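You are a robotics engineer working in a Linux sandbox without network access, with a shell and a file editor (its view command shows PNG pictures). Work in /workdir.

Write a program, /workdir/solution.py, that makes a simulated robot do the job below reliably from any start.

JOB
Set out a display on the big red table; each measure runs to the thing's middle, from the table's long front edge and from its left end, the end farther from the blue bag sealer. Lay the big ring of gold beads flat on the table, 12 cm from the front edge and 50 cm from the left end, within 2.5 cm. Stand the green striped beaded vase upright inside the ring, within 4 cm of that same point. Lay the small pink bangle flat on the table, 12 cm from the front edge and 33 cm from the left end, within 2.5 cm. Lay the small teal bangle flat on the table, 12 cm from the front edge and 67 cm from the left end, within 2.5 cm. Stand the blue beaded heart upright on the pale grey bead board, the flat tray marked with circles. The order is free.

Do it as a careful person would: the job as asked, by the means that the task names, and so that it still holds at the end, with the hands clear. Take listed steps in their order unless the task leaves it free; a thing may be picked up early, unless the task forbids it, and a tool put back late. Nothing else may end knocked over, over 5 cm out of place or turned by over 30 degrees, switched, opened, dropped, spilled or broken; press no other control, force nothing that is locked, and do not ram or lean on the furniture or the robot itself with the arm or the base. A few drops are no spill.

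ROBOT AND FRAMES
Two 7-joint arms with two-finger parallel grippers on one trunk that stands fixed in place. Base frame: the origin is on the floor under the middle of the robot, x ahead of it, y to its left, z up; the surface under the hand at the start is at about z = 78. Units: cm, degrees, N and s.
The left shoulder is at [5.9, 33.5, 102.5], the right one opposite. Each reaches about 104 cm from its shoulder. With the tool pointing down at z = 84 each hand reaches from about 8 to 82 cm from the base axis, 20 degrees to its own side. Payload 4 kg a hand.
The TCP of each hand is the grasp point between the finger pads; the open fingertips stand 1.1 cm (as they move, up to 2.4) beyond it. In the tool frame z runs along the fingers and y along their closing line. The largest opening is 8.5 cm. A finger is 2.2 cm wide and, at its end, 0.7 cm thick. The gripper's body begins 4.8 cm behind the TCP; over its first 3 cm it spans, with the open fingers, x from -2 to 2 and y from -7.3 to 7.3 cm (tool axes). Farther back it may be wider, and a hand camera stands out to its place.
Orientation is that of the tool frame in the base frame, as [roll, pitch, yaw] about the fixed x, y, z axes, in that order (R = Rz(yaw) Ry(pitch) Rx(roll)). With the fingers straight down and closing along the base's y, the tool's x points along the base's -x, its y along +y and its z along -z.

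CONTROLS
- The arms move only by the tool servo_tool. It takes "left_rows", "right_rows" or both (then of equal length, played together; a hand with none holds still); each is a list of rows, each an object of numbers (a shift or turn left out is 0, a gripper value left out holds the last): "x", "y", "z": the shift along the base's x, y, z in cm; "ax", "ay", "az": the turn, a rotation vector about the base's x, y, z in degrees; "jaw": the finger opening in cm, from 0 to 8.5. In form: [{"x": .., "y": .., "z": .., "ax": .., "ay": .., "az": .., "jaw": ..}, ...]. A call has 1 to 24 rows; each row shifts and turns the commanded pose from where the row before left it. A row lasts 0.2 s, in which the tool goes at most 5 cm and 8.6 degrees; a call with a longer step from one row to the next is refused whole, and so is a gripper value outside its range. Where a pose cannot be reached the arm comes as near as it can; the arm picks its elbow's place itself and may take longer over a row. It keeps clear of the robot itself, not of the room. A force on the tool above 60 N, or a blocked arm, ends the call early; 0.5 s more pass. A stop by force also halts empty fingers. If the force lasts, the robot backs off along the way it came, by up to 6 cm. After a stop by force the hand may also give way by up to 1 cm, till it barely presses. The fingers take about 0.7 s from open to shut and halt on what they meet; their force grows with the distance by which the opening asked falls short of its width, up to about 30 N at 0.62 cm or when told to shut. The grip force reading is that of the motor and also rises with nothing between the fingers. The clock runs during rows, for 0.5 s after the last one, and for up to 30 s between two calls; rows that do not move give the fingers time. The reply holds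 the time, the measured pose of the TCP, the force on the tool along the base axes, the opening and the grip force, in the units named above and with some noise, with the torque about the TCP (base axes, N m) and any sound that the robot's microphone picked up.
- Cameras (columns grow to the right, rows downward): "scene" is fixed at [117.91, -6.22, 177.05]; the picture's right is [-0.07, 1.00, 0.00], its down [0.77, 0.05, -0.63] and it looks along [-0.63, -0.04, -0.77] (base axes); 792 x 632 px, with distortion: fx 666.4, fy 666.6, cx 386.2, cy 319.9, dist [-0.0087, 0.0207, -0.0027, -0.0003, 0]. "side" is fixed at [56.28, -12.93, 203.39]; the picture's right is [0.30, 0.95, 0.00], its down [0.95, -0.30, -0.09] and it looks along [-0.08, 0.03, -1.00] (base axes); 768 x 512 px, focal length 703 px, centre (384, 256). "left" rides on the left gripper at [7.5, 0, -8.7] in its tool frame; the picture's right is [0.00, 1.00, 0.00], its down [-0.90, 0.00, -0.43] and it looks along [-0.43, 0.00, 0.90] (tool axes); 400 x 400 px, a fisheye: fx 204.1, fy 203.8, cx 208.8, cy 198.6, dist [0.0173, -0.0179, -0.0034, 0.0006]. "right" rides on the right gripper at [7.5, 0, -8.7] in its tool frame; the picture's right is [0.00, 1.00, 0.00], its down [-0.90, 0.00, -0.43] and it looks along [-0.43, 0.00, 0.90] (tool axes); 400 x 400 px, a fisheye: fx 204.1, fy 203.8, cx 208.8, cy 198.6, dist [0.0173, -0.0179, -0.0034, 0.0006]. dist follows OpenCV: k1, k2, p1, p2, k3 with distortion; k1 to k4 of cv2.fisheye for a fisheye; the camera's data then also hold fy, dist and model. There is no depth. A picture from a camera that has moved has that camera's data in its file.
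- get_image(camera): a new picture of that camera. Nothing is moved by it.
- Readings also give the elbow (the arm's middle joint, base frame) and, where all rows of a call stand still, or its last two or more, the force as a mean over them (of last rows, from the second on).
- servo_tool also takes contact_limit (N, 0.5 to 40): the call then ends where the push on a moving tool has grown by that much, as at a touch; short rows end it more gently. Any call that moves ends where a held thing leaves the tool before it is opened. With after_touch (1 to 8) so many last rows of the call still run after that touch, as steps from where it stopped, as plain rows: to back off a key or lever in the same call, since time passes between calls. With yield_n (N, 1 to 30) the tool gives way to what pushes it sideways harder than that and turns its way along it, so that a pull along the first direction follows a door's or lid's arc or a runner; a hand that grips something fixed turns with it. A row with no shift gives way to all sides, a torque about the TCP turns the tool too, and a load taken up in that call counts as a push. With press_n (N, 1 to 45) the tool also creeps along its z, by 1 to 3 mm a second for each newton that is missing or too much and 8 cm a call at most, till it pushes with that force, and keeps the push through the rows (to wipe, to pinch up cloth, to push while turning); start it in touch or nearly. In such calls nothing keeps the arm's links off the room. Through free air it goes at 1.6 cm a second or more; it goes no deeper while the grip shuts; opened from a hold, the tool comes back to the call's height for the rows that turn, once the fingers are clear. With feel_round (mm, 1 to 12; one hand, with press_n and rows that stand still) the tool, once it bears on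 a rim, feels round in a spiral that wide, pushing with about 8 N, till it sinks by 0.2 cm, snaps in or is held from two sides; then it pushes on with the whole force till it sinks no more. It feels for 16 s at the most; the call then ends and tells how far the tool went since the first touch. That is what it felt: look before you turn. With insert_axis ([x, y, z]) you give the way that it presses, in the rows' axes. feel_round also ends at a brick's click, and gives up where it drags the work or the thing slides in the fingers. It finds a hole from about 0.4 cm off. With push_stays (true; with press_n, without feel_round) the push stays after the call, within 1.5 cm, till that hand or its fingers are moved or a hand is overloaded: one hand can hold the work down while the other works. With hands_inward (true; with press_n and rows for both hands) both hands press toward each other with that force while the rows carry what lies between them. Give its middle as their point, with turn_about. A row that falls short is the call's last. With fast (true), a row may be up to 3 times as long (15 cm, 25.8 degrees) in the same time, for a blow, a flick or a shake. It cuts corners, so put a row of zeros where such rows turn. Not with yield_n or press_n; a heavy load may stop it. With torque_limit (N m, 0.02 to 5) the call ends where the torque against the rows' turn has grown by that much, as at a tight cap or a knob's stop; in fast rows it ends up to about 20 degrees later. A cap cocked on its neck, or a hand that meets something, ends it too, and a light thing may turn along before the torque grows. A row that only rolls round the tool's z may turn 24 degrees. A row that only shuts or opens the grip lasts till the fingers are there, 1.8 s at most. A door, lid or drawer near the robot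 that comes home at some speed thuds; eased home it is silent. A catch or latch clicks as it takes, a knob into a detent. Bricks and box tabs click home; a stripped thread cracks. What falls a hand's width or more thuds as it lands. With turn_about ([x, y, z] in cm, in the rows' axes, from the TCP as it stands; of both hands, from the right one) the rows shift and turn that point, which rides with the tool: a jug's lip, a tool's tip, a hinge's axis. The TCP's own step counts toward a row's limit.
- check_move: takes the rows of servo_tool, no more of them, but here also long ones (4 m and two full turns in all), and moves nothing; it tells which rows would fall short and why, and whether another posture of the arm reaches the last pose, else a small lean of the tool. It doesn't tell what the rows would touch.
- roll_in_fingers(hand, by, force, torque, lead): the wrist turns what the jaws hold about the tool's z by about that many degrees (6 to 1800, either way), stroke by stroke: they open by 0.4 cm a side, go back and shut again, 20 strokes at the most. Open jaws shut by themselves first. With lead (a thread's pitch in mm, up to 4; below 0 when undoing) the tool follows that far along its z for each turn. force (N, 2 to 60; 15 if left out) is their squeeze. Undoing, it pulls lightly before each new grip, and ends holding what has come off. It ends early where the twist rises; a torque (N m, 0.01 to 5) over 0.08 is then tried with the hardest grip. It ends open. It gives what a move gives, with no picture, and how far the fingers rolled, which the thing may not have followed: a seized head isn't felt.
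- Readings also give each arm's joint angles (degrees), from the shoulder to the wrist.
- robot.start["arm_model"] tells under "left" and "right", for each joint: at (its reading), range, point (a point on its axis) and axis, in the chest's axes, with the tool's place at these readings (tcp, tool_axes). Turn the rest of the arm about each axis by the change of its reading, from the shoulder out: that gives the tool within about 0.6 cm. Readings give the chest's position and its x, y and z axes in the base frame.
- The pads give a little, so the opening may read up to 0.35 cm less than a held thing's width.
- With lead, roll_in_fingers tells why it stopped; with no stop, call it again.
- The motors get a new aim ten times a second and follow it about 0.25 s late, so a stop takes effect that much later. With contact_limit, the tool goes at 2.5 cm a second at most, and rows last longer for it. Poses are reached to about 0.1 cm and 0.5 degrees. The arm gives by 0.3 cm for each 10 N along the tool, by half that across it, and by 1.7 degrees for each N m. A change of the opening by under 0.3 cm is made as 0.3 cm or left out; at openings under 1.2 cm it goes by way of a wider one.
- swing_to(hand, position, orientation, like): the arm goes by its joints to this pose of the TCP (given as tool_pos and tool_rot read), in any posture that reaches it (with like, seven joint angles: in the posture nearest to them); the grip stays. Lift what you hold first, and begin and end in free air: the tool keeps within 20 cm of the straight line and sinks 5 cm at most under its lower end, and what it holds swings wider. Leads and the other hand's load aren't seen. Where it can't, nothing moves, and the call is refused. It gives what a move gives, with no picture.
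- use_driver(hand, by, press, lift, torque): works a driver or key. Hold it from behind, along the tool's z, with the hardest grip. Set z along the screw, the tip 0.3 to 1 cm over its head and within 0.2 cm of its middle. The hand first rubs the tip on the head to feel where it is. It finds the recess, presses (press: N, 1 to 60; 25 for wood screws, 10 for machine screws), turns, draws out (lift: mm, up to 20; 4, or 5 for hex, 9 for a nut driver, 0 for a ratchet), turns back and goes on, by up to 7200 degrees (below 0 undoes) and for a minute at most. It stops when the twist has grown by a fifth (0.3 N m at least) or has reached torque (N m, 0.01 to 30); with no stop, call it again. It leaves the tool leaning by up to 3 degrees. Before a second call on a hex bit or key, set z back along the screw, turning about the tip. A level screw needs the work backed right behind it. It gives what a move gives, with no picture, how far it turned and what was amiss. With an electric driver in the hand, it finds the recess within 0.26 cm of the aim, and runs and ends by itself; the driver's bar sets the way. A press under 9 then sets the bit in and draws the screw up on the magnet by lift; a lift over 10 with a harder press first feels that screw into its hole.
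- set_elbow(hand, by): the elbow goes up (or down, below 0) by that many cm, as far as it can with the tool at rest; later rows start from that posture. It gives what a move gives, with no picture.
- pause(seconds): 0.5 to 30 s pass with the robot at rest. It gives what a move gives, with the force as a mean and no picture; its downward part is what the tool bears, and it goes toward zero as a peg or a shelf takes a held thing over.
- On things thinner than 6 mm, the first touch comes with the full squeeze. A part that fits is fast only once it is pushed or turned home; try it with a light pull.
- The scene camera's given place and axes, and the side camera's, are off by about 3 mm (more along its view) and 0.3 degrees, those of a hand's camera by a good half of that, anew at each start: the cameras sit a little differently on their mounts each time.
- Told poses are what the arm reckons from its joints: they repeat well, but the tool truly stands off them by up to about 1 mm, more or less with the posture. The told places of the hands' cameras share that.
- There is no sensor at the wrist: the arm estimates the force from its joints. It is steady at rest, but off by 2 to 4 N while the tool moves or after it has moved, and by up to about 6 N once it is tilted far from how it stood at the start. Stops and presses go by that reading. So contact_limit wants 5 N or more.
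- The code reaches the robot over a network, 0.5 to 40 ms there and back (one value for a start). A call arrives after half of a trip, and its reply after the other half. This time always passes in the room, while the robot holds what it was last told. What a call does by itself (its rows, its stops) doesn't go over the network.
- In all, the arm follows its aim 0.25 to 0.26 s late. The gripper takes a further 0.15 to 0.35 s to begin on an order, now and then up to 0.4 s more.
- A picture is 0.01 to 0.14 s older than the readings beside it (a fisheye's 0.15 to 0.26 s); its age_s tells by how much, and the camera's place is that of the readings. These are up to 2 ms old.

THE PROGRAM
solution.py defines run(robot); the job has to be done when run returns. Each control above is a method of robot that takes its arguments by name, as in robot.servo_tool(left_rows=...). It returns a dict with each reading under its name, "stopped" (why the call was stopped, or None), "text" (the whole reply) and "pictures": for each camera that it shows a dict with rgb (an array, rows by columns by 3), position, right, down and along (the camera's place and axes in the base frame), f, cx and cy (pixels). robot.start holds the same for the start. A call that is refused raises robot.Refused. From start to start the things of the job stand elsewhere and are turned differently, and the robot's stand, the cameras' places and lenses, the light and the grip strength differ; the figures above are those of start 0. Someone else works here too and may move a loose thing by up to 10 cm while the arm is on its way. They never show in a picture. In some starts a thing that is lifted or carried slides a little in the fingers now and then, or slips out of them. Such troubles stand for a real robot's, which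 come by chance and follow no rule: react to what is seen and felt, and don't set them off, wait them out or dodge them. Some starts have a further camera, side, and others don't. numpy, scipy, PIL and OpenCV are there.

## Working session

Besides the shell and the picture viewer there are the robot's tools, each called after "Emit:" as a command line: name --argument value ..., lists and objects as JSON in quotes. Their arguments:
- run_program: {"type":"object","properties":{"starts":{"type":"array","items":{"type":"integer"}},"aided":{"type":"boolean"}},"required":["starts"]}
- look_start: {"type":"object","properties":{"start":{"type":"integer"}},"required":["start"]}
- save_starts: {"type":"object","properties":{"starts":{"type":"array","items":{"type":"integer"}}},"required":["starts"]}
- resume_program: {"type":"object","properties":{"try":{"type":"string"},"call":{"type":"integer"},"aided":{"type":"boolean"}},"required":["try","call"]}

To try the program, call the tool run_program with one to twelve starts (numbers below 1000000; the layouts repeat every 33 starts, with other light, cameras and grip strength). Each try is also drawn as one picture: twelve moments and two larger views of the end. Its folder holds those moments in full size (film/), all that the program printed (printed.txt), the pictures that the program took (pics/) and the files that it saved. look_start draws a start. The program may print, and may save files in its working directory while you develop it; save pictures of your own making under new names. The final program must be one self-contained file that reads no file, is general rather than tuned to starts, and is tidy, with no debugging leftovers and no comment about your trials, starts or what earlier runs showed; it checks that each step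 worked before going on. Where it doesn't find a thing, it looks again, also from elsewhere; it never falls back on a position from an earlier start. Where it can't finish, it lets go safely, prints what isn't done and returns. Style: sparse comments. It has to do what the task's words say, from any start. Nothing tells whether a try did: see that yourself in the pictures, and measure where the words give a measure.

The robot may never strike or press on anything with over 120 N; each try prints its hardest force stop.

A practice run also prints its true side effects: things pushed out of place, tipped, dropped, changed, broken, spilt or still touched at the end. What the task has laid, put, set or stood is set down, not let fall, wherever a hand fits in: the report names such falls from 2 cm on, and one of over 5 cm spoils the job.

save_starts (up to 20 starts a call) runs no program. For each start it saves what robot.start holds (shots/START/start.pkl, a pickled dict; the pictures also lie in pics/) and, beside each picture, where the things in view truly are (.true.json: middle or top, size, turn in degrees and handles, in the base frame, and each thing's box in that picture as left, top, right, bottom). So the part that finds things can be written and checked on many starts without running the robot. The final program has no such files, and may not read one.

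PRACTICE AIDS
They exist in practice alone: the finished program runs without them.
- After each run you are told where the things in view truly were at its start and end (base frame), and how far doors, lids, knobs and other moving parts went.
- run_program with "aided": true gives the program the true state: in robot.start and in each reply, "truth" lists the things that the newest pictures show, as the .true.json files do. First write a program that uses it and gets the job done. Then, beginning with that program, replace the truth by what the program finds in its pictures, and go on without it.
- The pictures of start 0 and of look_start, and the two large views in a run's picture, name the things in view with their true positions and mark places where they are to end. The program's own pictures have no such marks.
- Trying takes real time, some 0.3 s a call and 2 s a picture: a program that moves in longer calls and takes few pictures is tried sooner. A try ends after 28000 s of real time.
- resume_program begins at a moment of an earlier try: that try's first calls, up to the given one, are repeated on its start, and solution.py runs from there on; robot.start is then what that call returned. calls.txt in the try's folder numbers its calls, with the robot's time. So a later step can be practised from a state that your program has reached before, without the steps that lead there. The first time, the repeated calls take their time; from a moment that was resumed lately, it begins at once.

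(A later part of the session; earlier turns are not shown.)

```bash
cd /workdir; cat src/a_head.py src/b_vision.py
```

```text
"""Sets out the bead display: ring, bangles, heart and vase, each looked at before and after it is moved.

Lengths are in cm and angles in degrees. A hand's pose is (x, y, z, heading, tilt): the tool leans
from straight down by tilt towards heading, with its camera on the upper side.
"""
import contextlib
import copy
import itertools
import warnings
from collections import Counter, namedtuple

import cv2
import numpy as np
from scipy import ndimage
from scipy.spatial import Delaunay, cKDTree
from scipy.spatial.transform import Rotation

TABLE_Z = 78.0
FROM_FRONT = 12.0
FROM_LEFT = {'ring': 50.0, 'pink': 33.0, 'teal': 67.0}
TASKS = {'ring': 'lay the gold ring', 'pink': 'lay the pink bangle', 'teal': 'lay the teal bangle',
         'heart': 'stand the heart on the board', 'vase': 'stand the vase in the ring'}
SUPPORTS = {'heart': 'board', 'vase': 'ring'}
THINGS = ('vase', 'heart', 'board', 'ring', 'pink', 'teal')

SHOULDER = np.array([5.9, 33.5, 102.5])
UPPER_ARM, FOREARM, HAND = 42.1, 31.4, 31.0
CEILING = 121.0
OPEN = 8.5
SIDEWAYS = 55  # how far inward a level hand points from its arm
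FAST, STEADY, SLOW = 4.5, 2.2, 0.8  # cm a row
UP = np.array([0.0, 0.0, 1.0])
WHITE_BALANCE = np.array([0.885, 1.0, 1.085], np.float32)

Place = namedtuple('Place', 'at axes')


class Trouble(Exception):
    """A step did not work; the job looks again and tries anew."""


class Slip(Trouble):
    """The load has slid out of its grip, wholly or in part."""


def turn(axis, degrees):
    return Rotation.from_euler(axis, degrees, degrees=True).as_matrix()


def direction(heading):
    return np.array([np.cos(np.radians(heading)), np.sin(np.radians(heading)), 0.0])


def heading_of(vector):
    return np.degrees(np.arctan2(vector[1], vector[0]))


def wrap(angle):
    return (angle + 180) % 360 - 180


def gap(a, b):
    return np.hypot(a[0] - b[0], a[1] - b[1])


def ramp(values, low, high):
    return np.clip((values - low) / (high - low), 0, 1)


def ellipse(rx, ry, z, count=24):
    a = np.linspace(0, 2 * np.pi, count, endpoint=False)
    return np.c_[rx * np.cos(a), ry * np.sin(a), np.full(count, z)]


def box(xs, ys, zs):
    return np.array(list(itertools.product(xs, ys, zs)), float)


def placed(points, place):
    return points @ place.axes.T + place.at


def within(place, frame):
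    return Place((place.at - frame.at) @ frame.axes, frame.axes.T @ place.axes)


def upright(place):
    return place.axes[2, 2] > 0.9


def lean(held):
    """The tool's tilt at which a thing, given in the tool's frame, is upright."""
    return np.degrees(np.arctan2(held.axes[0, 2], -held.axes[2, 2]))


def tool_axes(pose):
    """The tool's axes as columns, for one pose or for rows of poses."""
    h, t = np.radians(pose[..., 3]), np.radians(pose[..., 4])
    x = np.stack([np.cos(t) * np.cos(h), np.cos(t) * np.sin(h), np.sin(t)], -1)
    z = np.stack([np.sin(t) * np.cos(h), np.sin(t) * np.sin(h), -np.cos(t)], -1)
    return np.stack([x, np.cross(z, x), z], -1)


def tool_place(pose):
    return Place(pose[:3], tool_axes(pose))


def shifted(pose, shift):
    return pose + np.r_[shift, 0, 0]


def fingertip(opening):
    """How far the fingertips stand beyond the TCP; they swing on 5.7 cm links."""
    return np.sqrt(5.7 ** 2 - (opening / 2 - 0.6) ** 2) - 3.3


def ball_ring(radius, z, size, count):
    return np.c_[ellipse(radius, radius, z, count), np.full(count, size)]


def placed_balls(balls, place):
    return np.c_[placed(balls[:, :3], place), balls[:, 3]]


def surface(balls, margin=0.0):
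    """Points on each of the balls, which are rows of (x, y, z, radius)."""
    return balls[:, None, :3] + (balls[:, None, 3:] + margin) * BALL[::3]


BALL = np.vstack([ellipse(np.cos(e), np.cos(e), np.sin(e), 25) for e in np.radians(np.arange(-82.5, 90, 15))])
BOARD_HALF = np.array([12.0, 7.5])
BOARD_FLOOR, BOARD_RIM = 0.5, 1.2
BOARD_OUTLINE = np.vstack([box(np.linspace(-1, 1, 49), (-1, 1), (1,)), box((-1, 1), np.linspace(-1, 1, 31), (1,))])
BOARD_OUTLINE *= (*BOARD_HALF, BOARD_RIM)

Hoop = namedtuple('Hoop', 'radius bead colour faintest')
HOOPS = {'ring': Hoop(6.0, 2.0, 'gold', 0.35), 'pink': Hoop(3.4, 1.2, 'pink', 0.06), 'teal': Hoop(3.4, 1.2, 'teal', 0.06)}

HEART = [BALL * (3.46, 2.68, 3.33) + (side * 2.5, 0, 7.68) for side in (-1, 1)]
HEART.append(np.vstack([ellipse(1.43, 0.69, 0.0), ellipse(5.63, 2.73, 5.7)]))
VASE = [np.vstack([ellipse(r, r, z) for r, z in profile]) for profile in (
    [(5.0, 3.5), (5.8, 6.0), (6.2, 12.0), (5.7, 18.0), (5.2, 20.3), (4.2, 22.4)],
    [(4.2, 27.2), (6.05, 29.2), (5.7, 30.0)])]

STANDING = Place(np.zeros(3), np.eye(3))
FALLEN_HEART = Place(0.7 * UP, turn('x', 81))

# parts: convex pieces in the thing's colour; middle: its height; weave: the widest break in that colour
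Solid = namedtuple('Solid', 'parts colour middle weave')
SOLIDS = {'heart': Solid(HEART, 'blue', 6.5, 1.0), 'vase': Solid(VASE, 'green', 15.0, 4.6)}

HEART_BALLS = np.array([(-2.5, 0, 7.6, 3.4), (2.5, 0, 7.6, 3.4), (0, 0, 4.4, 3.1), (0, 0, 1.6, 1.6)])
VASE_BALLS = np.vstack([ball_ring(2.1, 1.5, 1.5, 6), ball_ring(5.3, 29.2, 1.5, 12),
                        [(0, 0, 7.5, 6.3), (0, 0, 12, 6.8), (0, 0, 17, 6.3), (0, 0, 24, 3.8)]])

# balls: its bulk; width: where it is gripped; play: by how much a sound grip's opening may change;
# jaw: the opening that clears it; lift: how high it is carried; stride: how far between checks of the grip
Body = namedtuple('Body', 'balls width play jaw lift stride')
BODIES = {name: Body(ball_ring(hoop.radius, hoop.bead / 2, hoop.bead / 2, 16), hoop.bead, 0.5, hoop.bead + 2.2, 3.0, 30)
          for name, hoop in HOOPS.items()}
BODIES.update(heart=Body(HEART_BALLS, 5.3, 0.2, OPEN, 2.5, 4), vase=Body(VASE_BALLS, 7.0, 1.0, OPEN, 3.5, 30))


class View:
    """One picture with its camera, and how much each pixel looks like each colour."""

    def __init__(self, picture):
        self.picture = picture
        self.at = np.array(picture['position'], float)
        self.axes = np.array([picture['right'], picture['down'], picture['along']], float)
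        self.focal = np.array([picture['f'], picture.get('fy', picture['f'])])
        self.centre = np.array([picture['cx'], picture['cy']])
        self.fisheye = picture.get('model') == 'fisheye'
        rgb = cv2.GaussianBlur(picture['rgb'].astype(np.float32), (0, 0), 0.7)
        self.size = np.array(rgb.shape[1::-1])
        self.free = np.ones(rgb.shape[:2], np.float32)
        if self.fisheye:
            v, u = (np.indices(rgb.shape[:2]) - self.centre[::-1, None, None]) / self.focal[0]
            self.free *= (np.hypot(u, v) < 1.04) & (v < 0.58)
        log = np.log(np.minimum(rgb * WHITE_BALANCE, 255 * WHITE_BALANCE.min()) + 3)
        red, blue = log[..., 0] - log[..., 1], log[..., 2] - log[..., 1]
        bluer_than_table = blue - 0.22 * red ** 2
        lit = ramp(rgb.max(2) / np.median(rgb.max(2)[self.free > 0]), 0.3, 0.6)
        blue_fringe = cv2.dilate(ramp(blue - np.maximum(red, 0), 0.05, 0.2), np.ones((7, 7)))
        self.colours = {
            'gold': ramp(-blue, 0.35, 0.9) * ramp(red, -0.2, 0.0) * ramp(-red, -0.95, -0.7),
            'pink': ramp(bluer_than_table, 0.06, 0.18) * ramp(red, 0.06, 0.2) * lit * (1 - blue_fringe),
            'teal': ramp(-red, 0.08, 0.35) * ramp(blue, -0.3, -0.1) * ramp(-blue, -0.5, -0.3),
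            'blue': ramp(blue - np.maximum(red, 0), 0.15, 0.45) * ramp(red, -0.55, -0.35),
            'green': ramp(-red, 0.0, 0.35) * ramp(-blue, 0.1, 0.45),
            'grey': ramp(-np.abs(red), -0.17, -0.09) * ramp(-np.abs(blue), -0.17, -0.09) * lit,
            'table': ramp(red, 0.1, 0.24) * ramp(-np.abs(bluer_than_table), -0.3, -0.18)}

    def project(self, points):
        x, y, z = np.moveaxis((points - self.at) @ self.axes.T, -1, 0)
        k = self.picture.get('dist')
        if self.fisheye:
            radius = np.hypot(x, y) + 1e-9
            t = np.minimum(np.arctan2(radius, z), 1.4)
            scale = t * (1 + k[0] * t ** 2 + k[1] * t ** 4 + k[2] * t ** 6 + k[3] * t ** 8) / radius
            u, v = x * scale, y * scale
        else:
            u, v = (np.clip(a / np.maximum(z, 1e-3), -1.5, 1.5) for a in (x, y))
            if k is not None:
                r2 = u * u + v * v
                scale = 1 + k[0] * r2 + k[1] * r2 ** 2 + k[4] * r2 ** 3
                u, v = (u * scale + 2 * k[2] * u * v + k[3] * (r2 + 2 * u * u),
                        v * scale + 2 * k[3] * u * v + k[2] * (r2 + 2 * v * v))
        return np.stack([u, v], -1) * self.focal + self.centre

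    def rough_ray(self, pixel):
        uv = (np.asarray(pixel) - self.centre) / self.focal
        radius = np.hypot(*uv) + 1e-9
        return np.r_[uv, radius / np.tan(radius) if self.fisheye else 1.0] @ self.axes

    def read(self, points, *colours):
        """For a 2-D array of points: whether each is in sight, then its share of each colour."""
        pixels = self.project(points).astype(np.float32)
        images = [self.free] + [self.colours[c] * self.free for c in colours]
        return [cv2.remap(image, pixels, None, cv2.INTER_LINEAR) for image in images]

    def outline(self, parts, window=None):
        """The soft silhouette of convex parts, within a window (left, top, right, bottom)."""
        window = np.r_[0, 0, self.size] if window is None else window
        width, height = window[2:] - window[:2]
        fine = 4 if max(width, height) < 160 else 2
        canvas = np.zeros((height * fine, width * fine), np.uint8)
        for part in parts:
            if ((part - self.at) @ self.axes[2]).max() > 0:
                corners = (self.project(part) - window[:2] + 0.5) * fine - 0.5
                hull = cv2.convexHull(corners.astype(np.float32))
                cv2.fillConvexPoly(canvas, np.round(hull * 16).astype(np.int32), 255, cv2.LINE_8, 4)
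        small = cv2.resize(canvas, (width, height), interpolation=cv2.INTER_AREA)
        return cv2.GaussianBlur(small.astype(np.float32) / 255, (0, 0), 1.0)

    def without(self, parts):
        """The same view with whatever these convex parts cover taken out of sight."""
        view = copy.copy(self)
        view.free = self.free * (self.outline(parts) < 0.02)
        return view


def level_grid(near, reach, step, z):
    """Points on a level plane: round a known place, or else over all that the arms can reach."""
    low, high = ((25, -90), (115, 75)) if near is None else (near[:2] - reach, near[:2] + reach)
    x, y = np.meshgrid(np.arange(low[0], high[0], step), np.arange(low[1], high[1], step), indexing='ij')
    return np.stack([x, y, np.full(x.shape, z)], -1)


def kernel_points(reach, step):
    span = np.arange(-round(reach / step), round(reach / step) + 1) * step
    return np.stack(np.meshgrid(span, span, indexing='ij'), -1)


def local_mean(values, seen, kernel):
    """The mean of the seen values under the kernel at each cell, and the share that is seen."""
    kernel = (kernel / kernel.sum()).astype(np.float32)
    share = cv2.filter2D(seen, -1, kernel, borderType=cv2.BORDER_CONSTANT)
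    return cv2.filter2D(values, -1, kernel, borderType=cv2.BORDER_CONSTANT) / np.maximum(share, 0.05), share


def largest_patch(mask):
    labels, count = ndimage.label(mask)
    return labels == 1 + np.argmax(np.bincount(labels.ravel())[1:]) if count else mask


def find_corner(views):
    """The table's front left corner, with x into the table and y along its front edge, or None."""
    step, front, left = 0.2, [], []
    grid = level_grid(np.array([50.0, 25.0]), np.array([32.0, 60.0]), step, TABLE_Z)
    for view in views:
        seen, red = view.read(grid, 'table')
        top = largest_patch(cv2.GaussianBlur(red, (0, 0), 1.0) > 0.5)
        sure = top & ndimage.binary_erosion(seen > 0.99, iterations=5)
        i, j = top.argmax(0), np.arange(top.shape[1])
        front.append(grid[i, j][sure[i, j]] - (step / 2, 0, 0))
        i, j = np.arange(top.shape[0]), top.shape[1] - 1 - top[:, ::-1].argmax(1)
        left.append(grid[i, j][sure[i, j]] + (0, step / 2, 0))
    front, left = np.vstack(front), np.vstack(left)
    if not len(front) or not len(left):
        return None

    def edge(points, normal):
        offsets = np.sort(points @ normal)
        counts = np.searchsorted(offsets, offsets + 0.5) - np.arange(len(offsets))
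        first = counts.argmax()
        return counts[first] * step, offsets[first:first + counts[first]].mean()

    yaws = np.arange(-25, 25, 0.1)
    lengths = np.array([edge(front, direction(yaw))[0] + edge(left, direction(yaw + 90))[0] for yaw in yaws])
    yaw = yaws[lengths > 0.98 * lengths.max()].mean()
    (front_length, depth), (left_length, across) = edge(front, direction(yaw)), edge(left, direction(yaw + 90))
    if front_length < 25 or left_length < 12:
        return None
    return Place(depth * direction(yaw) + across * direction(yaw + 90) + TABLE_Z * UP, turn('z', yaw))


def find_board(view, near=None):
    """The bead board by its four grey edges against the red table, or None. Near a known place three will do."""
    step = 0.5
    grid = level_grid(None if near is None else near.at, 28.0, step, TABLE_Z + BOARD_RIM)
    _, grey, red = view.read(grid, 'grey', 'table')
    offsets, best = kernel_points(16.0, step), (1.2, None)
    allowed = near is None or np.linalg.norm((grid - near.at)[..., :2], axis=-1) < 13

    def band(along, across):
        weights = (along & (np.abs(across) < 0.75)).astype(np.float32)
        return cv2.filter2D(grey - red, -1, weights / weights.sum(), borderType=cv2.BORDER_CONSTANT)

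    for yaw in range(0, 180, 5):
        local, edges = offsets @ turn('z', yaw)[:2, :2], []
        for axis, sign in itertools.product((0, 1), (-1, 1)):
            along, outside = np.abs(local[..., 1 - axis]) < BOARD_HALF[1 - axis], sign * local[..., axis] - BOARD_HALF[axis]
            edges.append(np.minimum(band(along, outside + 0.75), -band(along, outside - 0.75)))
        score = sum(edges) * allowed * ((np.array(edges) > 0.2).sum(0) >= (4 if near is None else 3))
        cell = np.unravel_index(score.argmax(), score.shape)
        if score[cell] > best[0]:
            best = score[cell], Place(np.r_[grid[cell][:2], TABLE_Z], turn('z', yaw))
    return best[1]


def fit_hoop(view, hoop, ground, start, least):
    """Centres a circle on the hoop's beads. Gives None unless at least so many twelfths of it show, on bare ground."""
    at, spokes = start, ellipse(1, 1, 0, 120)
    offsets = np.linspace(-0.9, 0.9, 19) * hoop.bead
    for _ in range(6):
        at = ground(at) + hoop.bead / 2 * UP
        seen, colour = view.read(at + spokes[:, None] * (hoop.radius + offsets)[:, None], hoop.colour)
        whole = seen[:, 8:-4].min(1) > 0.9
        weight = colour.sum(1) * whole
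        normal = spokes[:, :2].T @ (spokes[:, :2] * weight[:, None]) + np.eye(2)
        at[:2] += np.linalg.solve(normal, spokes[:, :2].T @ (colour @ offsets * whole))
    flanks = at + spokes[:, None] * (hoop.radius + np.array([[-1.4], [1.4]]) * hoop.bead)
    seen, beside, red, grey = view.read(flanks, hoop.colour, 'table', 'grey')
    in_sight = whole.reshape(12, -1).mean(1) > 0.6
    beads = (colour[:, 6:-6].max(1) * whole).reshape(12, -1).mean(1)
    beaded = in_sight & (beads > 0.04 + 2 * beside.reshape(12, -1).mean(1))
    on_bare_ground = (np.maximum(red, grey).sum(0) > 0.62 * seen.sum(0) - 10).all()
    if beaded.sum() < max(least, 0.74 * in_sight.sum()) or not on_bare_ground:
        return None
    return Place(ground(at), np.eye(3))


def find_hoop(view, hoop, ground, near=None):
    """A ring or bangle that lies flat, or None; ground gives what lies under a point."""
    step = hoop.bead / 6
    if near is None:
        grid = level_grid(None, None, step, TABLE_Z + hoop.bead / 2)
    else:
        grid = level_grid(near.at, 22.0, step, ground(near.at)[2] + hoop.bead / 2)
    seen, colour = view.read(grid, hoop.colour)
    off = np.abs(np.linalg.norm(kernel_points(hoop.radius + 1.5 * hoop.bead, step), axis=-1) - hoop.radius) / hoop.bead
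    beads, share = local_mean(colour, seen, off < 0.35)
    score = beads - 2 * local_mean(colour, seen, (off > 0.9) & (off < 1.5))[0]
    score *= (share > 0.6) & (np.linalg.norm(grid - view.at, axis=-1) < 62 * hoop.bead)
    trials = [(grid[np.unravel_index(score.argmax(), score.shape)], 7)] if score.max() > hoop.faintest else []
    if near is not None:
        trials.append((near.at, 3 if hoop.radius > 5 else 4))
    return next(filter(None, (fit_hoop(view, hoop, ground, *trial) for trial in trials)), None)


def filled(colour, weave):
    """A colour's image with the hollows of each patch, and the breaks between patches up to a width, filled in."""
    hulls = np.zeros(colour.shape, np.uint8)
    for patch in cv2.findContours((colour > 0.5).astype(np.uint8), cv2.RETR_EXTERNAL, cv2.CHAIN_APPROX_SIMPLE)[0]:
        cv2.fillConvexPoly(hulls, cv2.convexHull(patch), 1)
    disc = cv2.getStructuringElement(cv2.MORPH_ELLIPSE, (int(min(weave, 41)) | 1,) * 2)
    return cv2.morphologyEx(np.maximum(colour, cv2.erode(hulls, None)), cv2.MORPH_CLOSE, disc)


def fit_outline(view, solid, place_of, count):
    """Fits count numbers, from which place_of makes a place, to the thing's colour. Gives the place and the overlap."""
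    x, steps, overlap = np.zeros(count), np.eye(count), 0.0
    scale = view.focal[0] / np.linalg.norm(placed(solid.middle * UP, place_of(x)) - view.at)
    shown = filled(view.colours[solid.colour] * view.free, solid.weave * scale)

    def drawn(values, window):
        place = place_of(values)
        return view.outline([placed(part, place) for part in solid.parts], window).ravel()

    for step in (0.8, 0.8, 0.5, 0.4, 0.3, 0.2, 0.15, 0.15, 0.15):
        pixels = view.project(placed(np.vstack(solid.parts), place_of(x)))
        window = np.clip([pixels.min(0) - 2.5 * scale, pixels.max(0) + 2.5 * scale], 0, view.size).astype(int).ravel()
        if (window[2:] - window[:2]).min() < 6:
            return place_of(x), 0.0
        area = np.s_[window[1]:window[3], window[0]:window[2]]
        weight = view.free[area].ravel() / scale
        model, target = drawn(x, window) * weight, shown[area].ravel() * weight
        slope = np.array([drawn(x + step * d, window) - drawn(x - step * d, window) for d in steps]) * weight / (2 * step)
        overlap = np.minimum(model, target).sum() / (np.maximum(model, target).sum() + 1.0)
        x += np.clip(np.linalg.solve(slope @ slope.T + 0.02 * steps, slope @ (target - model)), -2, 2)
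    return place_of(x), overlap


def fit_resting(view, solid, rest, middle, yaw, ground):
    """Fits where a thing rests, upright or fallen as rest says, from a guess at its middle and its yaw."""
    round_from_above = solid.parts is VASE

    def place_of(x):
        axes = turn('z', yaw + (0 if round_from_above else 12 * x[2])) @ rest.axes
        at = np.r_[middle[:2] + x[:2] - solid.middle * axes[:2, 2], 0]
        return Place(at + (ground(middle)[2] + rest.at[2]) * UP, axes)
    return fit_outline(view, solid, place_of, 2 if round_from_above else 3)


def fit_held(view, solid, tool, held):
    """Fits where a thing sits in the tool's frame after sliding and turning between the pads, or gives None."""
    def place_of(x):
        spin = turn('y', 8 * x[2])
        return Place(placed(spin @ held.at + (x[0], 0, x[1]), tool), tool.axes @ spin @ held.axes)
    place, overlap = fit_outline(view, solid, place_of, 3)
    return within(place, tool) if overlap > 0.55 else None


def find_solid(view, solid, ground, near=None):
    """The upright vase, or the heart upright or fallen, or None."""
    patches, _ = ndimage.label(ndimage.binary_closing(view.colours[solid.colour] * view.free > 0.5, iterations=4))
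    sizes = np.bincount(patches.ravel())[1:]
    spots = [np.argwhere(patches == 1 + i).mean(0)[::-1] for i in np.argsort(-sizes)[:4] if sizes[i] > 60]

    def guesses(heights):
        for spot, height in itertools.product(spots, heights):
            ray = view.rough_ray(spot)
            middle = view.at + ray * (TABLE_Z + height - view.at[2]) / min(ray[2], -1e-3)
            if 25 < middle[0] < 95 and -85 < middle[1] < 70 and (near is None or gap(middle, near.at) < 35):
                yield middle

    if solid.parts is VASE:
        trials = [(STANDING, middle, 0) for middle in guesses([solid.middle, 28.0])]
    else:
        trials = [(STANDING, middle, yaw) for middle in guesses([solid.middle]) for yaw in (0, 60, 120)]
        trials += [(FALLEN_HEART, middle, yaw) for middle in guesses([5.0]) for yaw in range(0, 360, 60)]
    if near is not None:
        rest = STANDING if upright(near) else FALLEN_HEART
        trials.insert(0, (rest, placed(solid.middle * UP, near), heading_of(near.axes[:, 0])))
    best = 0.6, None
    for rest, middle, yaw in trials:
        place, overlap = fit_resting(view, solid, rest, middle, yaw, ground)
        seen = view.read(placed(np.vstack(solid.parts), place)[None])[0].mean()
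        if overlap > best[0] + 0.02 and (seen > 0.35 if upright(rest) else seen > 0.7 and overlap > 0.75):
            best = overlap, place
        if best[0] > 0.9:
            break
    return best[1]


def find_clutter(views, solids, hoops, board):
    """Points above the table through which no picture shows bare table, board or hoop."""
    flat = level_grid(None, None, 1.0, TABLE_Z)
    top = flat[largest_patch(sum(view.read(flat, 'table')[1] for view in views) > 0.9)]
    if len(top) < 100:
        return np.zeros((0, 3))
    extent = Delaunay(top[cv2.convexHull(top[:, :2].astype(np.float32), returnPoints=False)[:, 0], :2])
    points = flat.reshape(-1, 3) + np.arange(1.5, 13.0, 1.5)[:, None, None] * UP
    looks, bare = np.zeros((2,) + points.shape[:2])
    for view in views:
        view = view.without(solids)
        on_board = view.colours['grey'] * view.outline(board)
        view.colours = {'bare': np.maximum.reduce([view.colours['table'], on_board, view.outline(hoops)])}
        seen, clear = view.read(points, 'bare')
        behind = view.at + (points - view.at) * (TABLE_Z - view.at[2]) / (points[..., 2:] - view.at[2])
        seen = (seen > 0.99) & (extent.find_simplex(behind[..., :2]) >= 0)
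        looks += seen
        bare += seen * clear
    return points[(looks >= 2) & (bare < 0.5)]
```

```bash
cd /workdir; cat src/c_arm.py; sed -n 1,260p src/d_job.py
```

```text
def hand_balls(opening):
    half, tip = opening / 2, fingertip(opening)
    balls = [(0, 0, -9.5, 4.0), (0, 0, -14, 4.3), (0, 0, -19, 4.5), (0, 0, -25, 5.0), (0, 0, -31, 5.5),
             (7.5, 0, -10.5, 2.6), (5.0, 0, -13, 3.0)]
    for side in (-1, 1):
        balls += [(0, side * (half + 0.2), tip - 0.6, 0.6), (0, side * (half + 0.5), tip - 2.4, 1.2),
                  (0, side * (half + 1.3), tip - 4.6, 1.8), (0, side * (half / 2 + 3.2), -6.8, 2.2)]
    return np.array(balls)


def finger_parts(opening):
    half, tip = opening / 2, fingertip(opening)
    parts = [box((-2.0, 2.4), (y, y + 3.0), (-8.5, -5.5)) for y in np.arange(-7.5, 7.5, 3.0)]
    for side in (-1, 1):
        knuckle = box((-1.4, 1.4), side * np.array([half - 0.1, half + 2.6]), (tip - 4.4,))
        parts.append(box((-1.15, 1.15), side * np.array([half - 0.1, half + 0.9]), (tip - 4.4, tip + 0.05)))
        parts.append(np.vstack([knuckle, box((-0.8, 0.8), (side * (half + 1.0),), (tip - 1.6,))]))
        parts.append(np.vstack([knuckle, box((-2.0, 2.0), side * np.array([0.8, 5.0]), (-7.5,))]))
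    return parts


class Load(namedtuple('Load', 'name grip held opening view')):
    """A thing in the hand: the pose that took it, its place in the tool's frame, and the opening and picture then."""

    def place(self, pose):
        tool = tool_place(pose)
        return Place(placed(self.held.at, tool), np.eye(3) if self.name in HOOPS else tool.axes @ self.held.axes)


class Arm:
    """One arm with its gripper and camera."""

    def __init__(self, robot, side, readings):
        self.robot, self.side, self.readings = robot, side, readings
        self.outward = 1 if side == 'left' else -1
        self.shoulder = SHOULDER * (1, self.outward, 1)
        self.lookout = np.array([46.0, 30.0 * self.outward, 119.0, 0.0, 10.0])
        self.posture = None
        self.load = None

    def opening(self):
        return min(float(self.readings[f'{self.side}_opening']), OPEN)

    def tool(self):
        return Place(np.array(self.readings[f'{self.side}_tool_pos']), turn('xyz', self.readings[f'{self.side}_tool_rot']))

    def pose(self):
        at, axes = self.tool()
        heading = self.bearing(at) + wrap(heading_of(axes[:, 1]) + 90 - self.bearing(at))
        return np.r_[at, heading, np.degrees(np.arctan2(axes[2, 0], -axes[2, 2]))]

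    def bearing(self, point):
        return heading_of(point[:2] - self.shoulder[:2])

    def holds(self, name):
        return 0.7 * BODIES[name].width < self.opening() < min(1.6 * BODIES[name].width, OPEN - 0.2)

    def distance(self, pose):
        return np.linalg.norm((self.pose() - pose)[:3])

    def fingers(self):
        return [placed(part, self.tool()) for part in finger_parts(self.opening())]

    def look(self):
        return View(self.robot.get_image(camera=self.side)['pictures'][self.side]).without(self.fingers())

    def spread(self, poses, balls):
        """For rows of poses, with the elbow up: the balls of hand and arm, the wrist's reach and its bend."""
        axes = tool_axes(poses)
        wrist = poses[:, :3] - HAND * axes[..., 2]
        reach = np.linalg.norm(wrist - self.shoulder, axis=1, keepdims=True)
        along = (wrist - self.shoulder) / reach
        above = UP - along * along[:, 2:]
        run = (UPPER_ARM ** 2 - FOREARM ** 2 + reach ** 2) / (2 * reach)
        rise = np.sqrt(np.maximum(UPPER_ARM ** 2 - run ** 2, 0)) / np.linalg.norm(above, axis=1, keepdims=True)
        elbow = self.shoulder + along * run + above * rise
        bend = np.degrees(np.arccos(np.clip(((wrist - elbow) * axes[..., 2]).sum(1) / FOREARM, -1, 1)))
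        limbs = [wrist + (elbow - wrist) * share for share in (0.25, 0.5, 0.75, 1.0)]
        limbs += [elbow + (self.shoulder - elbow) * share for share in (0.25, 0.5)]
        centres = np.concatenate([poses[:, None, :3] + balls[:, :3] @ axes.transpose(0, 2, 1), np.stack(limbs, 1)], 1)
        return centres, np.r_[balls[:, 3], np.full(len(limbs), 6.0)], reach[:, 0], bend

    def rows(self, poses):
        at, axes = self.tool()
        axes = np.concatenate([axes[None], tool_axes(poses)])
        turns = np.degrees(Rotation.from_matrix(axes[1:] @ axes[:-1].transpose(0, 2, 1)).as_rotvec())
        steps = np.c_[np.diff(np.vstack([at, poses[:, :3]]), axis=0), turns]
        return [dict(zip(('x', 'y', 'z', 'ax', 'ay', 'az'), step)) for step in steps.tolist()]

    def play(self, rows, **limits):
        self.readings.update(self.robot.servo_tool(**{f'{self.side}_rows': rows}, **limits))
        return self.readings['stopped']

    def reaches(self, poses):
        return 'fall short' not in self.robot.check_move(**{f'{self.side}_rows': self.rows(np.array(poses))})['text']

    def move(self, target, speed, feel=False):
        """Goes straight to a pose, easing in and out. With feel it ends at a touch and tells whether it did."""
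        start = self.pose()
        length = max(np.linalg.norm((target - start)[:3]), 0.6 * np.linalg.norm((target - start)[3:]))
        count = int(1.5 * length / speed) + 2
        if count > 22:
            return self.move((start + target) / 2, speed, feel) or self.move(target, speed, feel)
        share = np.linspace(0, 1, count + 1)[1:, None]
        rows = self.rows(start + (target - start) * share ** 2 * (3 - 2 * share)) + [{}, {}]
        stopped = self.play(rows, **({'contact_limit': 6.0} if feel else {}))
        load = self.load
        if load and (abs(self.opening() - load.opening) > BODIES[load.name].play or 'left the tool' in (stopped or '')):
            raise Slip(f'the {load.name} slipped')
        if stopped and not feel:
            raise Trouble(f'the {self.side} arm was {stopped}')
        if not stopped and self.distance(target) > 1.5:
            raise Trouble(f'the {self.side} arm fell short')
        return bool(stopped)

    def probe(self, target, speed=SLOW):
        """Moves until a touch and tells whether there was one. An early stop may be noise, so it has to come twice."""
        return self.move(target, speed, True) and (self.distance(target) < 1.0 or self.move(target, speed, True))

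    def settle(self, target):
        if self.distance(target) > 0.12 or np.abs(self.pose() - target)[3:].max() > 1.0:
            self.move(target, SLOW, feel=True)

    def jaw(self, opening):
        if opening == 0 or abs(opening - self.opening()) > 0.2:
            self.play([{'jaw': float(opening)}, {}])

    def swing(self, pose, posture):
        """Changes by the joints to the posture for grips from above ('down') or from the side ('level')."""
        shoulder_turn = -self.outward * self.bearing(pose[:3] - HAND * tool_axes(pose)[:, 2])
        like = [float(shoulder_turn)] + {'down': [10, 0, 70, 0, 90, 0], 'level': [30, 0, 110, 88, -90, -12]}[posture]
        with warnings.catch_warnings():
            warnings.simplefilter('ignore')
            angles = Rotation.from_matrix(tool_axes(pose)).as_euler('xyz', degrees=True).tolist()
        self.readings.update(self.robot.swing_to(hand=self.side, position=pose[:3].tolist(), orientation=angles, like=like))
        if self.readings['stopped']:
            raise Trouble(f"the {self.side} arm was {self.readings['stopped']}")
        self.posture = posture


class Space:
    """The points that an arm and its load keep clear of."""

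    def __init__(self, points):
        self.tree = cKDTree(np.vstack([np.zeros((1, 3))] + [p.reshape(-1, 3) for p in points]))

    def rate(self, arm, poses, balls):
        """For rows of poses: how strained and crowded each is, and its least clearance (-inf out of reach)."""
        centres, radii, reach, bend = arm.spread(poses, balls)
        clearance = np.minimum(self.tree.query(centres, distance_upper_bound=12.0)[0], 12.0) - radii
        wanted = np.minimum(2.0 + radii, 5.0)
        cost = (np.maximum(wanted - clearance, 0) ** 2).sum(1) + np.maximum(reach - 67, 0) + np.maximum(34 - reach, 0)
        return cost, np.where((reach > 26.5) & (reach < 71) & (bend < 110), clearance.min(1), -np.inf)

    def cost(self, arm, poses, balls):
        cost, clearance = self.rate(arm, poses, balls)
        return np.where(clearance > 0, cost, np.inf)

    def routes(self, arm, target, balls, climb, allowed):
        """Clear ways to the target, best first: straight, raised at a price of climb for each cm, or by a detour."""
        start = arm.pose()
        least = np.clip(self.rate(arm, np.array([start, target]), balls)[1].min() - 0.3, -3.0, 0.5)
        sideways = direction(heading_of(target - start) + 90)
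        handy = arm.shoulder + 48 * direction(arm.bearing((start + target) / 2))
        options = [(0, [start, target])]
        for rise in (0, 1.2, 3, 7, 12, 20, 40):
            top = max(start[2], target[2], min(max(start[2], target[2]) + rise, CEILING))
            a, b = (shifted(end, (top - end[2]) * UP) for end in (start, target))
            detours = [[shifted(a + (b - a) * share, aside * sideways)]
                       for share in (0.25, 0.5, 0.75) for aside in (-22, -14, -8, -4, 4, 8, 14, 22)]
            detours += [[], [np.r_[handy[:2], end[2:]] for end in (a, b)]]
            options += [(rise, [start, a, *vias, b, target]) for vias in detours if all(map(allowed, vias))]
        legs = [np.linalg.norm(np.diff(way, axis=0)[:, :3], axis=1) for _, way in options]
        prices = [leg.sum() + climb * rise + len(leg) for (rise, _), leg in zip(options, legs)]
        found = []
        for i in np.argsort(prices):
            if len(found) >= 4 and prices[i] > min(cost for cost, _ in found):
                break
            way = options[i][1]
            poses = np.vstack([np.linspace(a, b, int(leg / 2) + 4) for a, b, leg in zip(way, way[1:], legs[i])])
            cost, clearance = self.rate(arm, poses, balls)
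            if clearance.min() > least:
                found.append((prices[i] + 0.3 * cost.mean() * (legs[i].sum() + 5), i))
        return [[b for a, b in zip(options[i][1], options[i][1][1:]) if np.abs(b - a).max() > 0.01]
                for _, i in sorted(found)[:4]]


class Table:
    """What is known of the table and the things on it."""

    def __init__(self):
        self.corner = None
        self.where = {}
        self.unsure = set()
        self.views = []
        self.clutter = np.zeros((0, 3))

    def point(self, from_front, from_left):
        return placed(np.array([from_front, -from_left, 0.0]), self.corner)

    def inset(self, point):
        """How far a point lies inside the table's front edge and left end."""
        depth, across, _ = (point[:3] - self.corner.at) @ self.corner.axes
        return min(depth, -across)

    def board_inset(self, point):
        board = self.where.get('board')
        return -np.inf if board is None else (BOARD_HALF - np.abs((point[:3] - board.at) @ board.axes)[:2]).min()

    def ground(self, point):
        """The point of the table or of the board that lies under a point."""
        return np.r_[point[:2], TABLE_Z + (BOARD_FLOOR if self.board_inset(point) > 0 else 0.0)]

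    def balls(self, names):
        return [placed_balls(BODIES[name].balls, self.where[name]) for name in names if name in self.where]

    def shapes(self, names, margin):
        return [part for balls in self.balls(names) for part in surface(balls, margin)]

    def rim(self):
        return [placed(BOARD_OUTLINE, self.where['board'])] if 'board' in self.where else []

    def find(self, view, name):
        near = self.where.get(name)
        view = view.without([placed(np.vstack([ellipse(3.8, 3.8, 0), *solid.parts]), self.where[other])
                             for other, solid in SOLIDS.items() if other != name and other in self.where])
        if name == 'board':
            return find_board(view, near)
        if name in HOOPS:
            return find_hoop(view, HOOPS[name], self.ground, near)
        return find_solid(view, SOLIDS[name], self.ground, near)

    def measure(self, view, name):
        """Takes a thing's place from a close view, and tells whether it was seen."""
        place = self.find(view, name)
        if place is not None:
            self.where[name] = place
            self.unsure.discard(name)
        return place is not None

    def glance(self, views, names):
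        """Checks known places against distant views; a thing that is new, moved or unseen becomes unsure."""
        for name in names:
            old = self.where.get(name)
            nearest = sorted(views, key=lambda view: 0 if old is None else gap(view.at, old.at))
            new = next(filter(None, (self.find(view, name) for view in nearest)), None)
            if new is None:
                self.unsure.add(name)
            elif old is None or upright(new) != upright(old) or gap(new.at, old.at) > (1.0 if name in HOOPS else 2.5):
                self.where[name] = new
                self.unsure.add(name)

    def map_clutter(self):
        discs = [placed(ellipse(hoop.radius + hoop.bead, hoop.radius + hoop.bead, hoop.bead / 2), self.where[name])
                 for name, hoop in HOOPS.items() if name in self.where]
        board = [(points[:, None] + ellipse(0.7, 0.7, 0, 8)).reshape(-1, 3) for points in self.rim()]
        points = find_clutter(self.views, self.shapes(SOLIDS, 1.5), discs, board)
        for balls in self.balls(BODIES):
            points = points[(np.linalg.norm(points[:, None] - balls[:, :3], axis=2) - balls[:, 3]).min(1) > 2.5]
        self.clutter = points[np.array([self.board_inset(point) < -1 for point in points], bool)]

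    def space(self, ignore=None, more=()):
        return Space([self.clutter, *self.rim(), *self.shapes(set(BODIES) - {ignore}, 0.0), *more])

    def done(self, name):
        place = self.where.get(name)
        if place is None or self.corner is None or not upright(place):
            return False
        if name == 'heart':
            return self.board_inset(place.at) > 3
        if name == 'vase':
            return self.done('ring') and gap(place.at, self.where['ring'].at) < 2.2
        return gap(place.at, self.point(FROM_FRONT, FROM_LEFT[name])) < 1.3

    def goals(self, name):
        """The points where a thing may be set for good now, the best first."""
        if name in HOOPS:
            return [self.point(FROM_FRONT, FROM_LEFT[name])]
        if name == 'vase':
            return [self.where['ring'].at] if self.done('ring') else []
        if 'board' not in self.where or any(n not in self.where or self.board_inset(self.where[n].at) > -3 for n in HOOPS):
            return []
        return list(placed(box((0, -3, 3), (0, -1.5, 1.5), (BOARD_FLOOR,)), self.where['board']))

    def spare_spots(self, name):
        """Points near a thing where it would be in the way of nothing, the nearest first."""
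        goals = [self.goals(hoop)[0] for hoop in HOOPS if not self.done(hoop)]
        spots = [self.point(depth, along) for depth in (11, 15, 19, 23) for along in range(10, 111, 4)]
        spots = [spot for spot in spots if all(gap(spot, goal) > 16 for goal in goals)]
        return sorted(spots, key=lambda spot: gap(spot, self.where[name].at))

    def spots_round(self, point):
        """Points of the table and the board round a point, the nearest first."""
        shifts = sorted(box(range(-12, 13, 3), range(-12, 13, 3), (0,)), key=np.linalg.norm)
        spots = [self.ground(point + shift) for shift in shifts]
        return [spot for spot in spots if self.inset(spot) > 5 and abs(self.board_inset(spot)) > 3]


def fingertips_at(point, heading, tilt, width):
    """The pose in which the fingertips, closed to a width, end at a point of the ground."""
    pose = np.r_[point + 1.1 * abs(np.sin(np.radians(tilt))) * UP, heading, tilt]
    return shifted(pose, -fingertip(width) * tool_axes(pose)[:, 2])


def grips(arm, name, place, ground):
    """Poses in which the arm could take a thing, and how awkward each is."""
    bearing, poses = arm.bearing(place.at), []
    usual = bearing - SIDEWAYS * arm.outward * (name == 'vase')
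    if name in HOOPS:
        for side, heading, tilt in itertools.product((-90, 90), usual + np.arange(-60, 61, 12), range(0, 41, 4)):
            bead = place.at + HOOPS[name].radius * direction(heading + side) + min(tilt / 36, 0.7) * direction(heading)
            poses.append(fingertips_at(ground(bead), heading, tilt, HOOPS[name].bead))
    elif name == 'heart' and upright(place):
        for end, tilt in itertools.product((0, 180), range(0, 41, 2)):
            pose = np.r_[place.at + 7.0 * UP, usual + wrap(heading_of(place.axes[:, 0]) + end - usual), tilt]
            poses.append(shifted(pose, -0.9 * tool_axes(pose)[:, 2]))
    elif name == 'heart':  # fallen, it fits between the fingers only at its point
        heading = usual + wrap(heading_of(place.axes[:, 2]) - usual)
        for tilt in range(-24, 33, 4):
            poses.append(fingertips_at(ground(placed((1.5 + tilt / 50) * UP, place)), heading, tilt, 6.5))
    else:
        poses = [np.r_[place.at + 25.7 * UP, usual - arm.outward * swivel, 90] for swivel in (0, -10, 10, 20)]
    poses = np.array([pose for pose in poses if abs(pose[3] - usual) < 165]).reshape(-1, 5)
    return poses, 0.3 * np.minimum(np.abs(poses[:, 4]), 45) + ((poses[:, 3] - usual) / 25) ** 2


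def taken_fallen(grip, held):
    return lean(held) - grip[4] > 60


def settings(arm, name, grip, held, spots):
    """Poses that set a held thing on one of the spots, and how awkward each is."""
    tilt, middle, extra = lean(held), held.at, 0.0
    usual, swivels = (SIDEWAYS, (0, -10, 10, 20)) if name == 'vase' else (0, range(-72, 73, 12))
    if taken_fallen(grip, held):  # a fallen heart is tipped up only once it lies straight ahead of the arm
        swivels, extra = (0,), max(tilt - 62, 0)
        if tilt > 70 or abs(grip[3] - arm.bearing(grip)) > 25:
            solid = SOLIDS[name]
            tilt, middle, extra = grip[4], placed(solid.middle * UP, held), 40.0
            spots = [spot + placed(solid.middle * UP, FALLEN_HEART)[2] * UP for spot in spots if gap(spot, arm.shoulder) < 58]
    options = list(itertools.product(spots, swivels))
    poses = np.array([np.r_[spot, arm.bearing(spot) - arm.outward * (usual + swivel), tilt] for spot, swivel in options])
    poses = poses.reshape(-1, 5)
    poses[:, :3] -= tool_axes(poses) @ middle
    return poses, np.array([extra + gap(spot, spots[0]) + (swivel / 25) ** 2 for spot, swivel in options])


def way_out(name, pose):
    """The shift from a grip to where the fingers are clear of the thing."""
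    return 7 * UP if pose[4] < 50 else -(13 if name == 'vase' else 7) * direction(pose[3])


def viewpoints(target, headings, tilts, distances):
    """Poses whose camera sees the target clear of the fingers, in the order given."""
    options = np.array([np.r_[target, heading, tilt, distance]
                        for heading, distance, tilt in itertools.product(headings, distances, tilts)])
    axes = tool_axes(options)
    options[:, :3] -= axes[..., 2] * options[:, 5:] + 5 * axes[..., 0]
    return options[options[:, 2] <= CEILING, :5]


class Job:
    def __init__(self, robot):
        self.robot = robot
        self.troubles = (Trouble, robot.Refused)
        readings = dict(robot.start)
        self.arms = [Arm(robot, side, readings) for side in ('left', 'right')]
        self.table = Table()
        self.tries = Counter()
        self.searches = Counter()
        self.failed_grips = {name: [] for name in TASKS}
        self.set_aside = set()

    def other(self, arm):
        return self.arms[arm is self.arms[0]]

    def attempt(self, step, *arguments):
        """Runs a step. If it fails, tells of the trouble and gives it."""
        try:
            step(*arguments)
        except self.troubles as trouble:
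            print(trouble)
            return trouble
        return None

    def space_for(self, arm):
        other = self.other(arm)
        centres, radii, _, _ = other.spread(other.pose()[None], hand_balls(other.opening()))
        return self.table.space(arm.load and arm.load.name, [surface(np.c_[centres[0], radii], 1.0)])

    def follow(self, arm, target):
        """Takes the hand and its load to a pose by a way that is clear and in reach; a load is kept low."""
        space, load, balls = self.space_for(arm), arm.load, hand_balls(arm.opening())
        if load is None:
            routes = space.routes(arm, target, balls, 0.0, lambda pose: pose[0] > 30)
        else:
            balls = np.vstack([balls, placed_balls(BODIES[load.name].balls, load.held)])
            routes = space.routes(arm, target, balls, 25.0, lambda pose: self.table.inset(load.place(pose).at) > 8)
        route = next((route for route in routes if not route or arm.reaches(route)), None)
        if route is None:
            raise Trouble(f'the {arm.side} arm finds no clear way')
        for end in route:
            strides = 1 if load is None else int(arm.distance(end) / BODIES[load.name].stride) + 1
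            for pose in np.linspace(arm.pose(), end, strides + 1)[1:]:
                arm.move(pose, FAST if load is None else STEADY)

    def change_posture(self, arm, posture):
        """Swings the empty hand high above the table, where it is farthest from the vase."""
        vase = self.table.where.get('vase')
        spots = [np.array([44.0, arm.outward * y, CEILING]) for y in (12, 32, 52)]
        for spot in sorted(spots, key=lambda at: 0 if vase is None else -min(gap(at, vase.at), 26))[:2]:
            poses = {'down': np.r_[spot, arm.bearing(spot), 8],
                     'level': np.r_[spot, arm.bearing(spot) - SIDEWAYS * arm.outward, 90]}
            self.follow(arm, poses[arm.posture])
            with contextlib.suppress(self.robot.Refused):
                return arm.swing(poses[posture], posture)
        raise Trouble(f'the {arm.side} arm cannot change its posture')

    def travel(self, arm, target):
        """Takes an empty hand to a pose, with the other one out of the way."""
        if target is not arm.lookout:
            self.travel(self.other(arm), self.other(arm).lookout)
        if arm.posture is None:
            arm.move(shifted(arm.pose(), (arm.lookout - arm.pose())[2] * UP), FAST)
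            arm.swing(arm.lookout, 'down')
        posture = 'level' if target[4] > 75 else 'down'
        if posture != arm.posture:
            self.change_posture(arm, posture)
        if np.abs(arm.pose() - target).max() > 1.0:
            self.follow(arm, target)

    def look(self, arm):
        self.table.views.append(arm.look())
        return self.table.views[-1]

    def survey(self):
        """Looks over the whole table from both lookouts and with the fixed cameras."""
        table = self.table
        for arm in sorted(self.arms, key=lambda arm: arm.pose()[2]):
            self.travel(arm, arm.lookout)
            arm.jaw(OPEN)
        table.views = []
        table.glance([self.look(arm) for arm in self.arms], THINGS)
        table.corner = table.corner or find_corner(table.views)
        self.search(THINGS)
        for camera in ('scene', 'side'):
            if camera in self.robot.start['pictures']:
```

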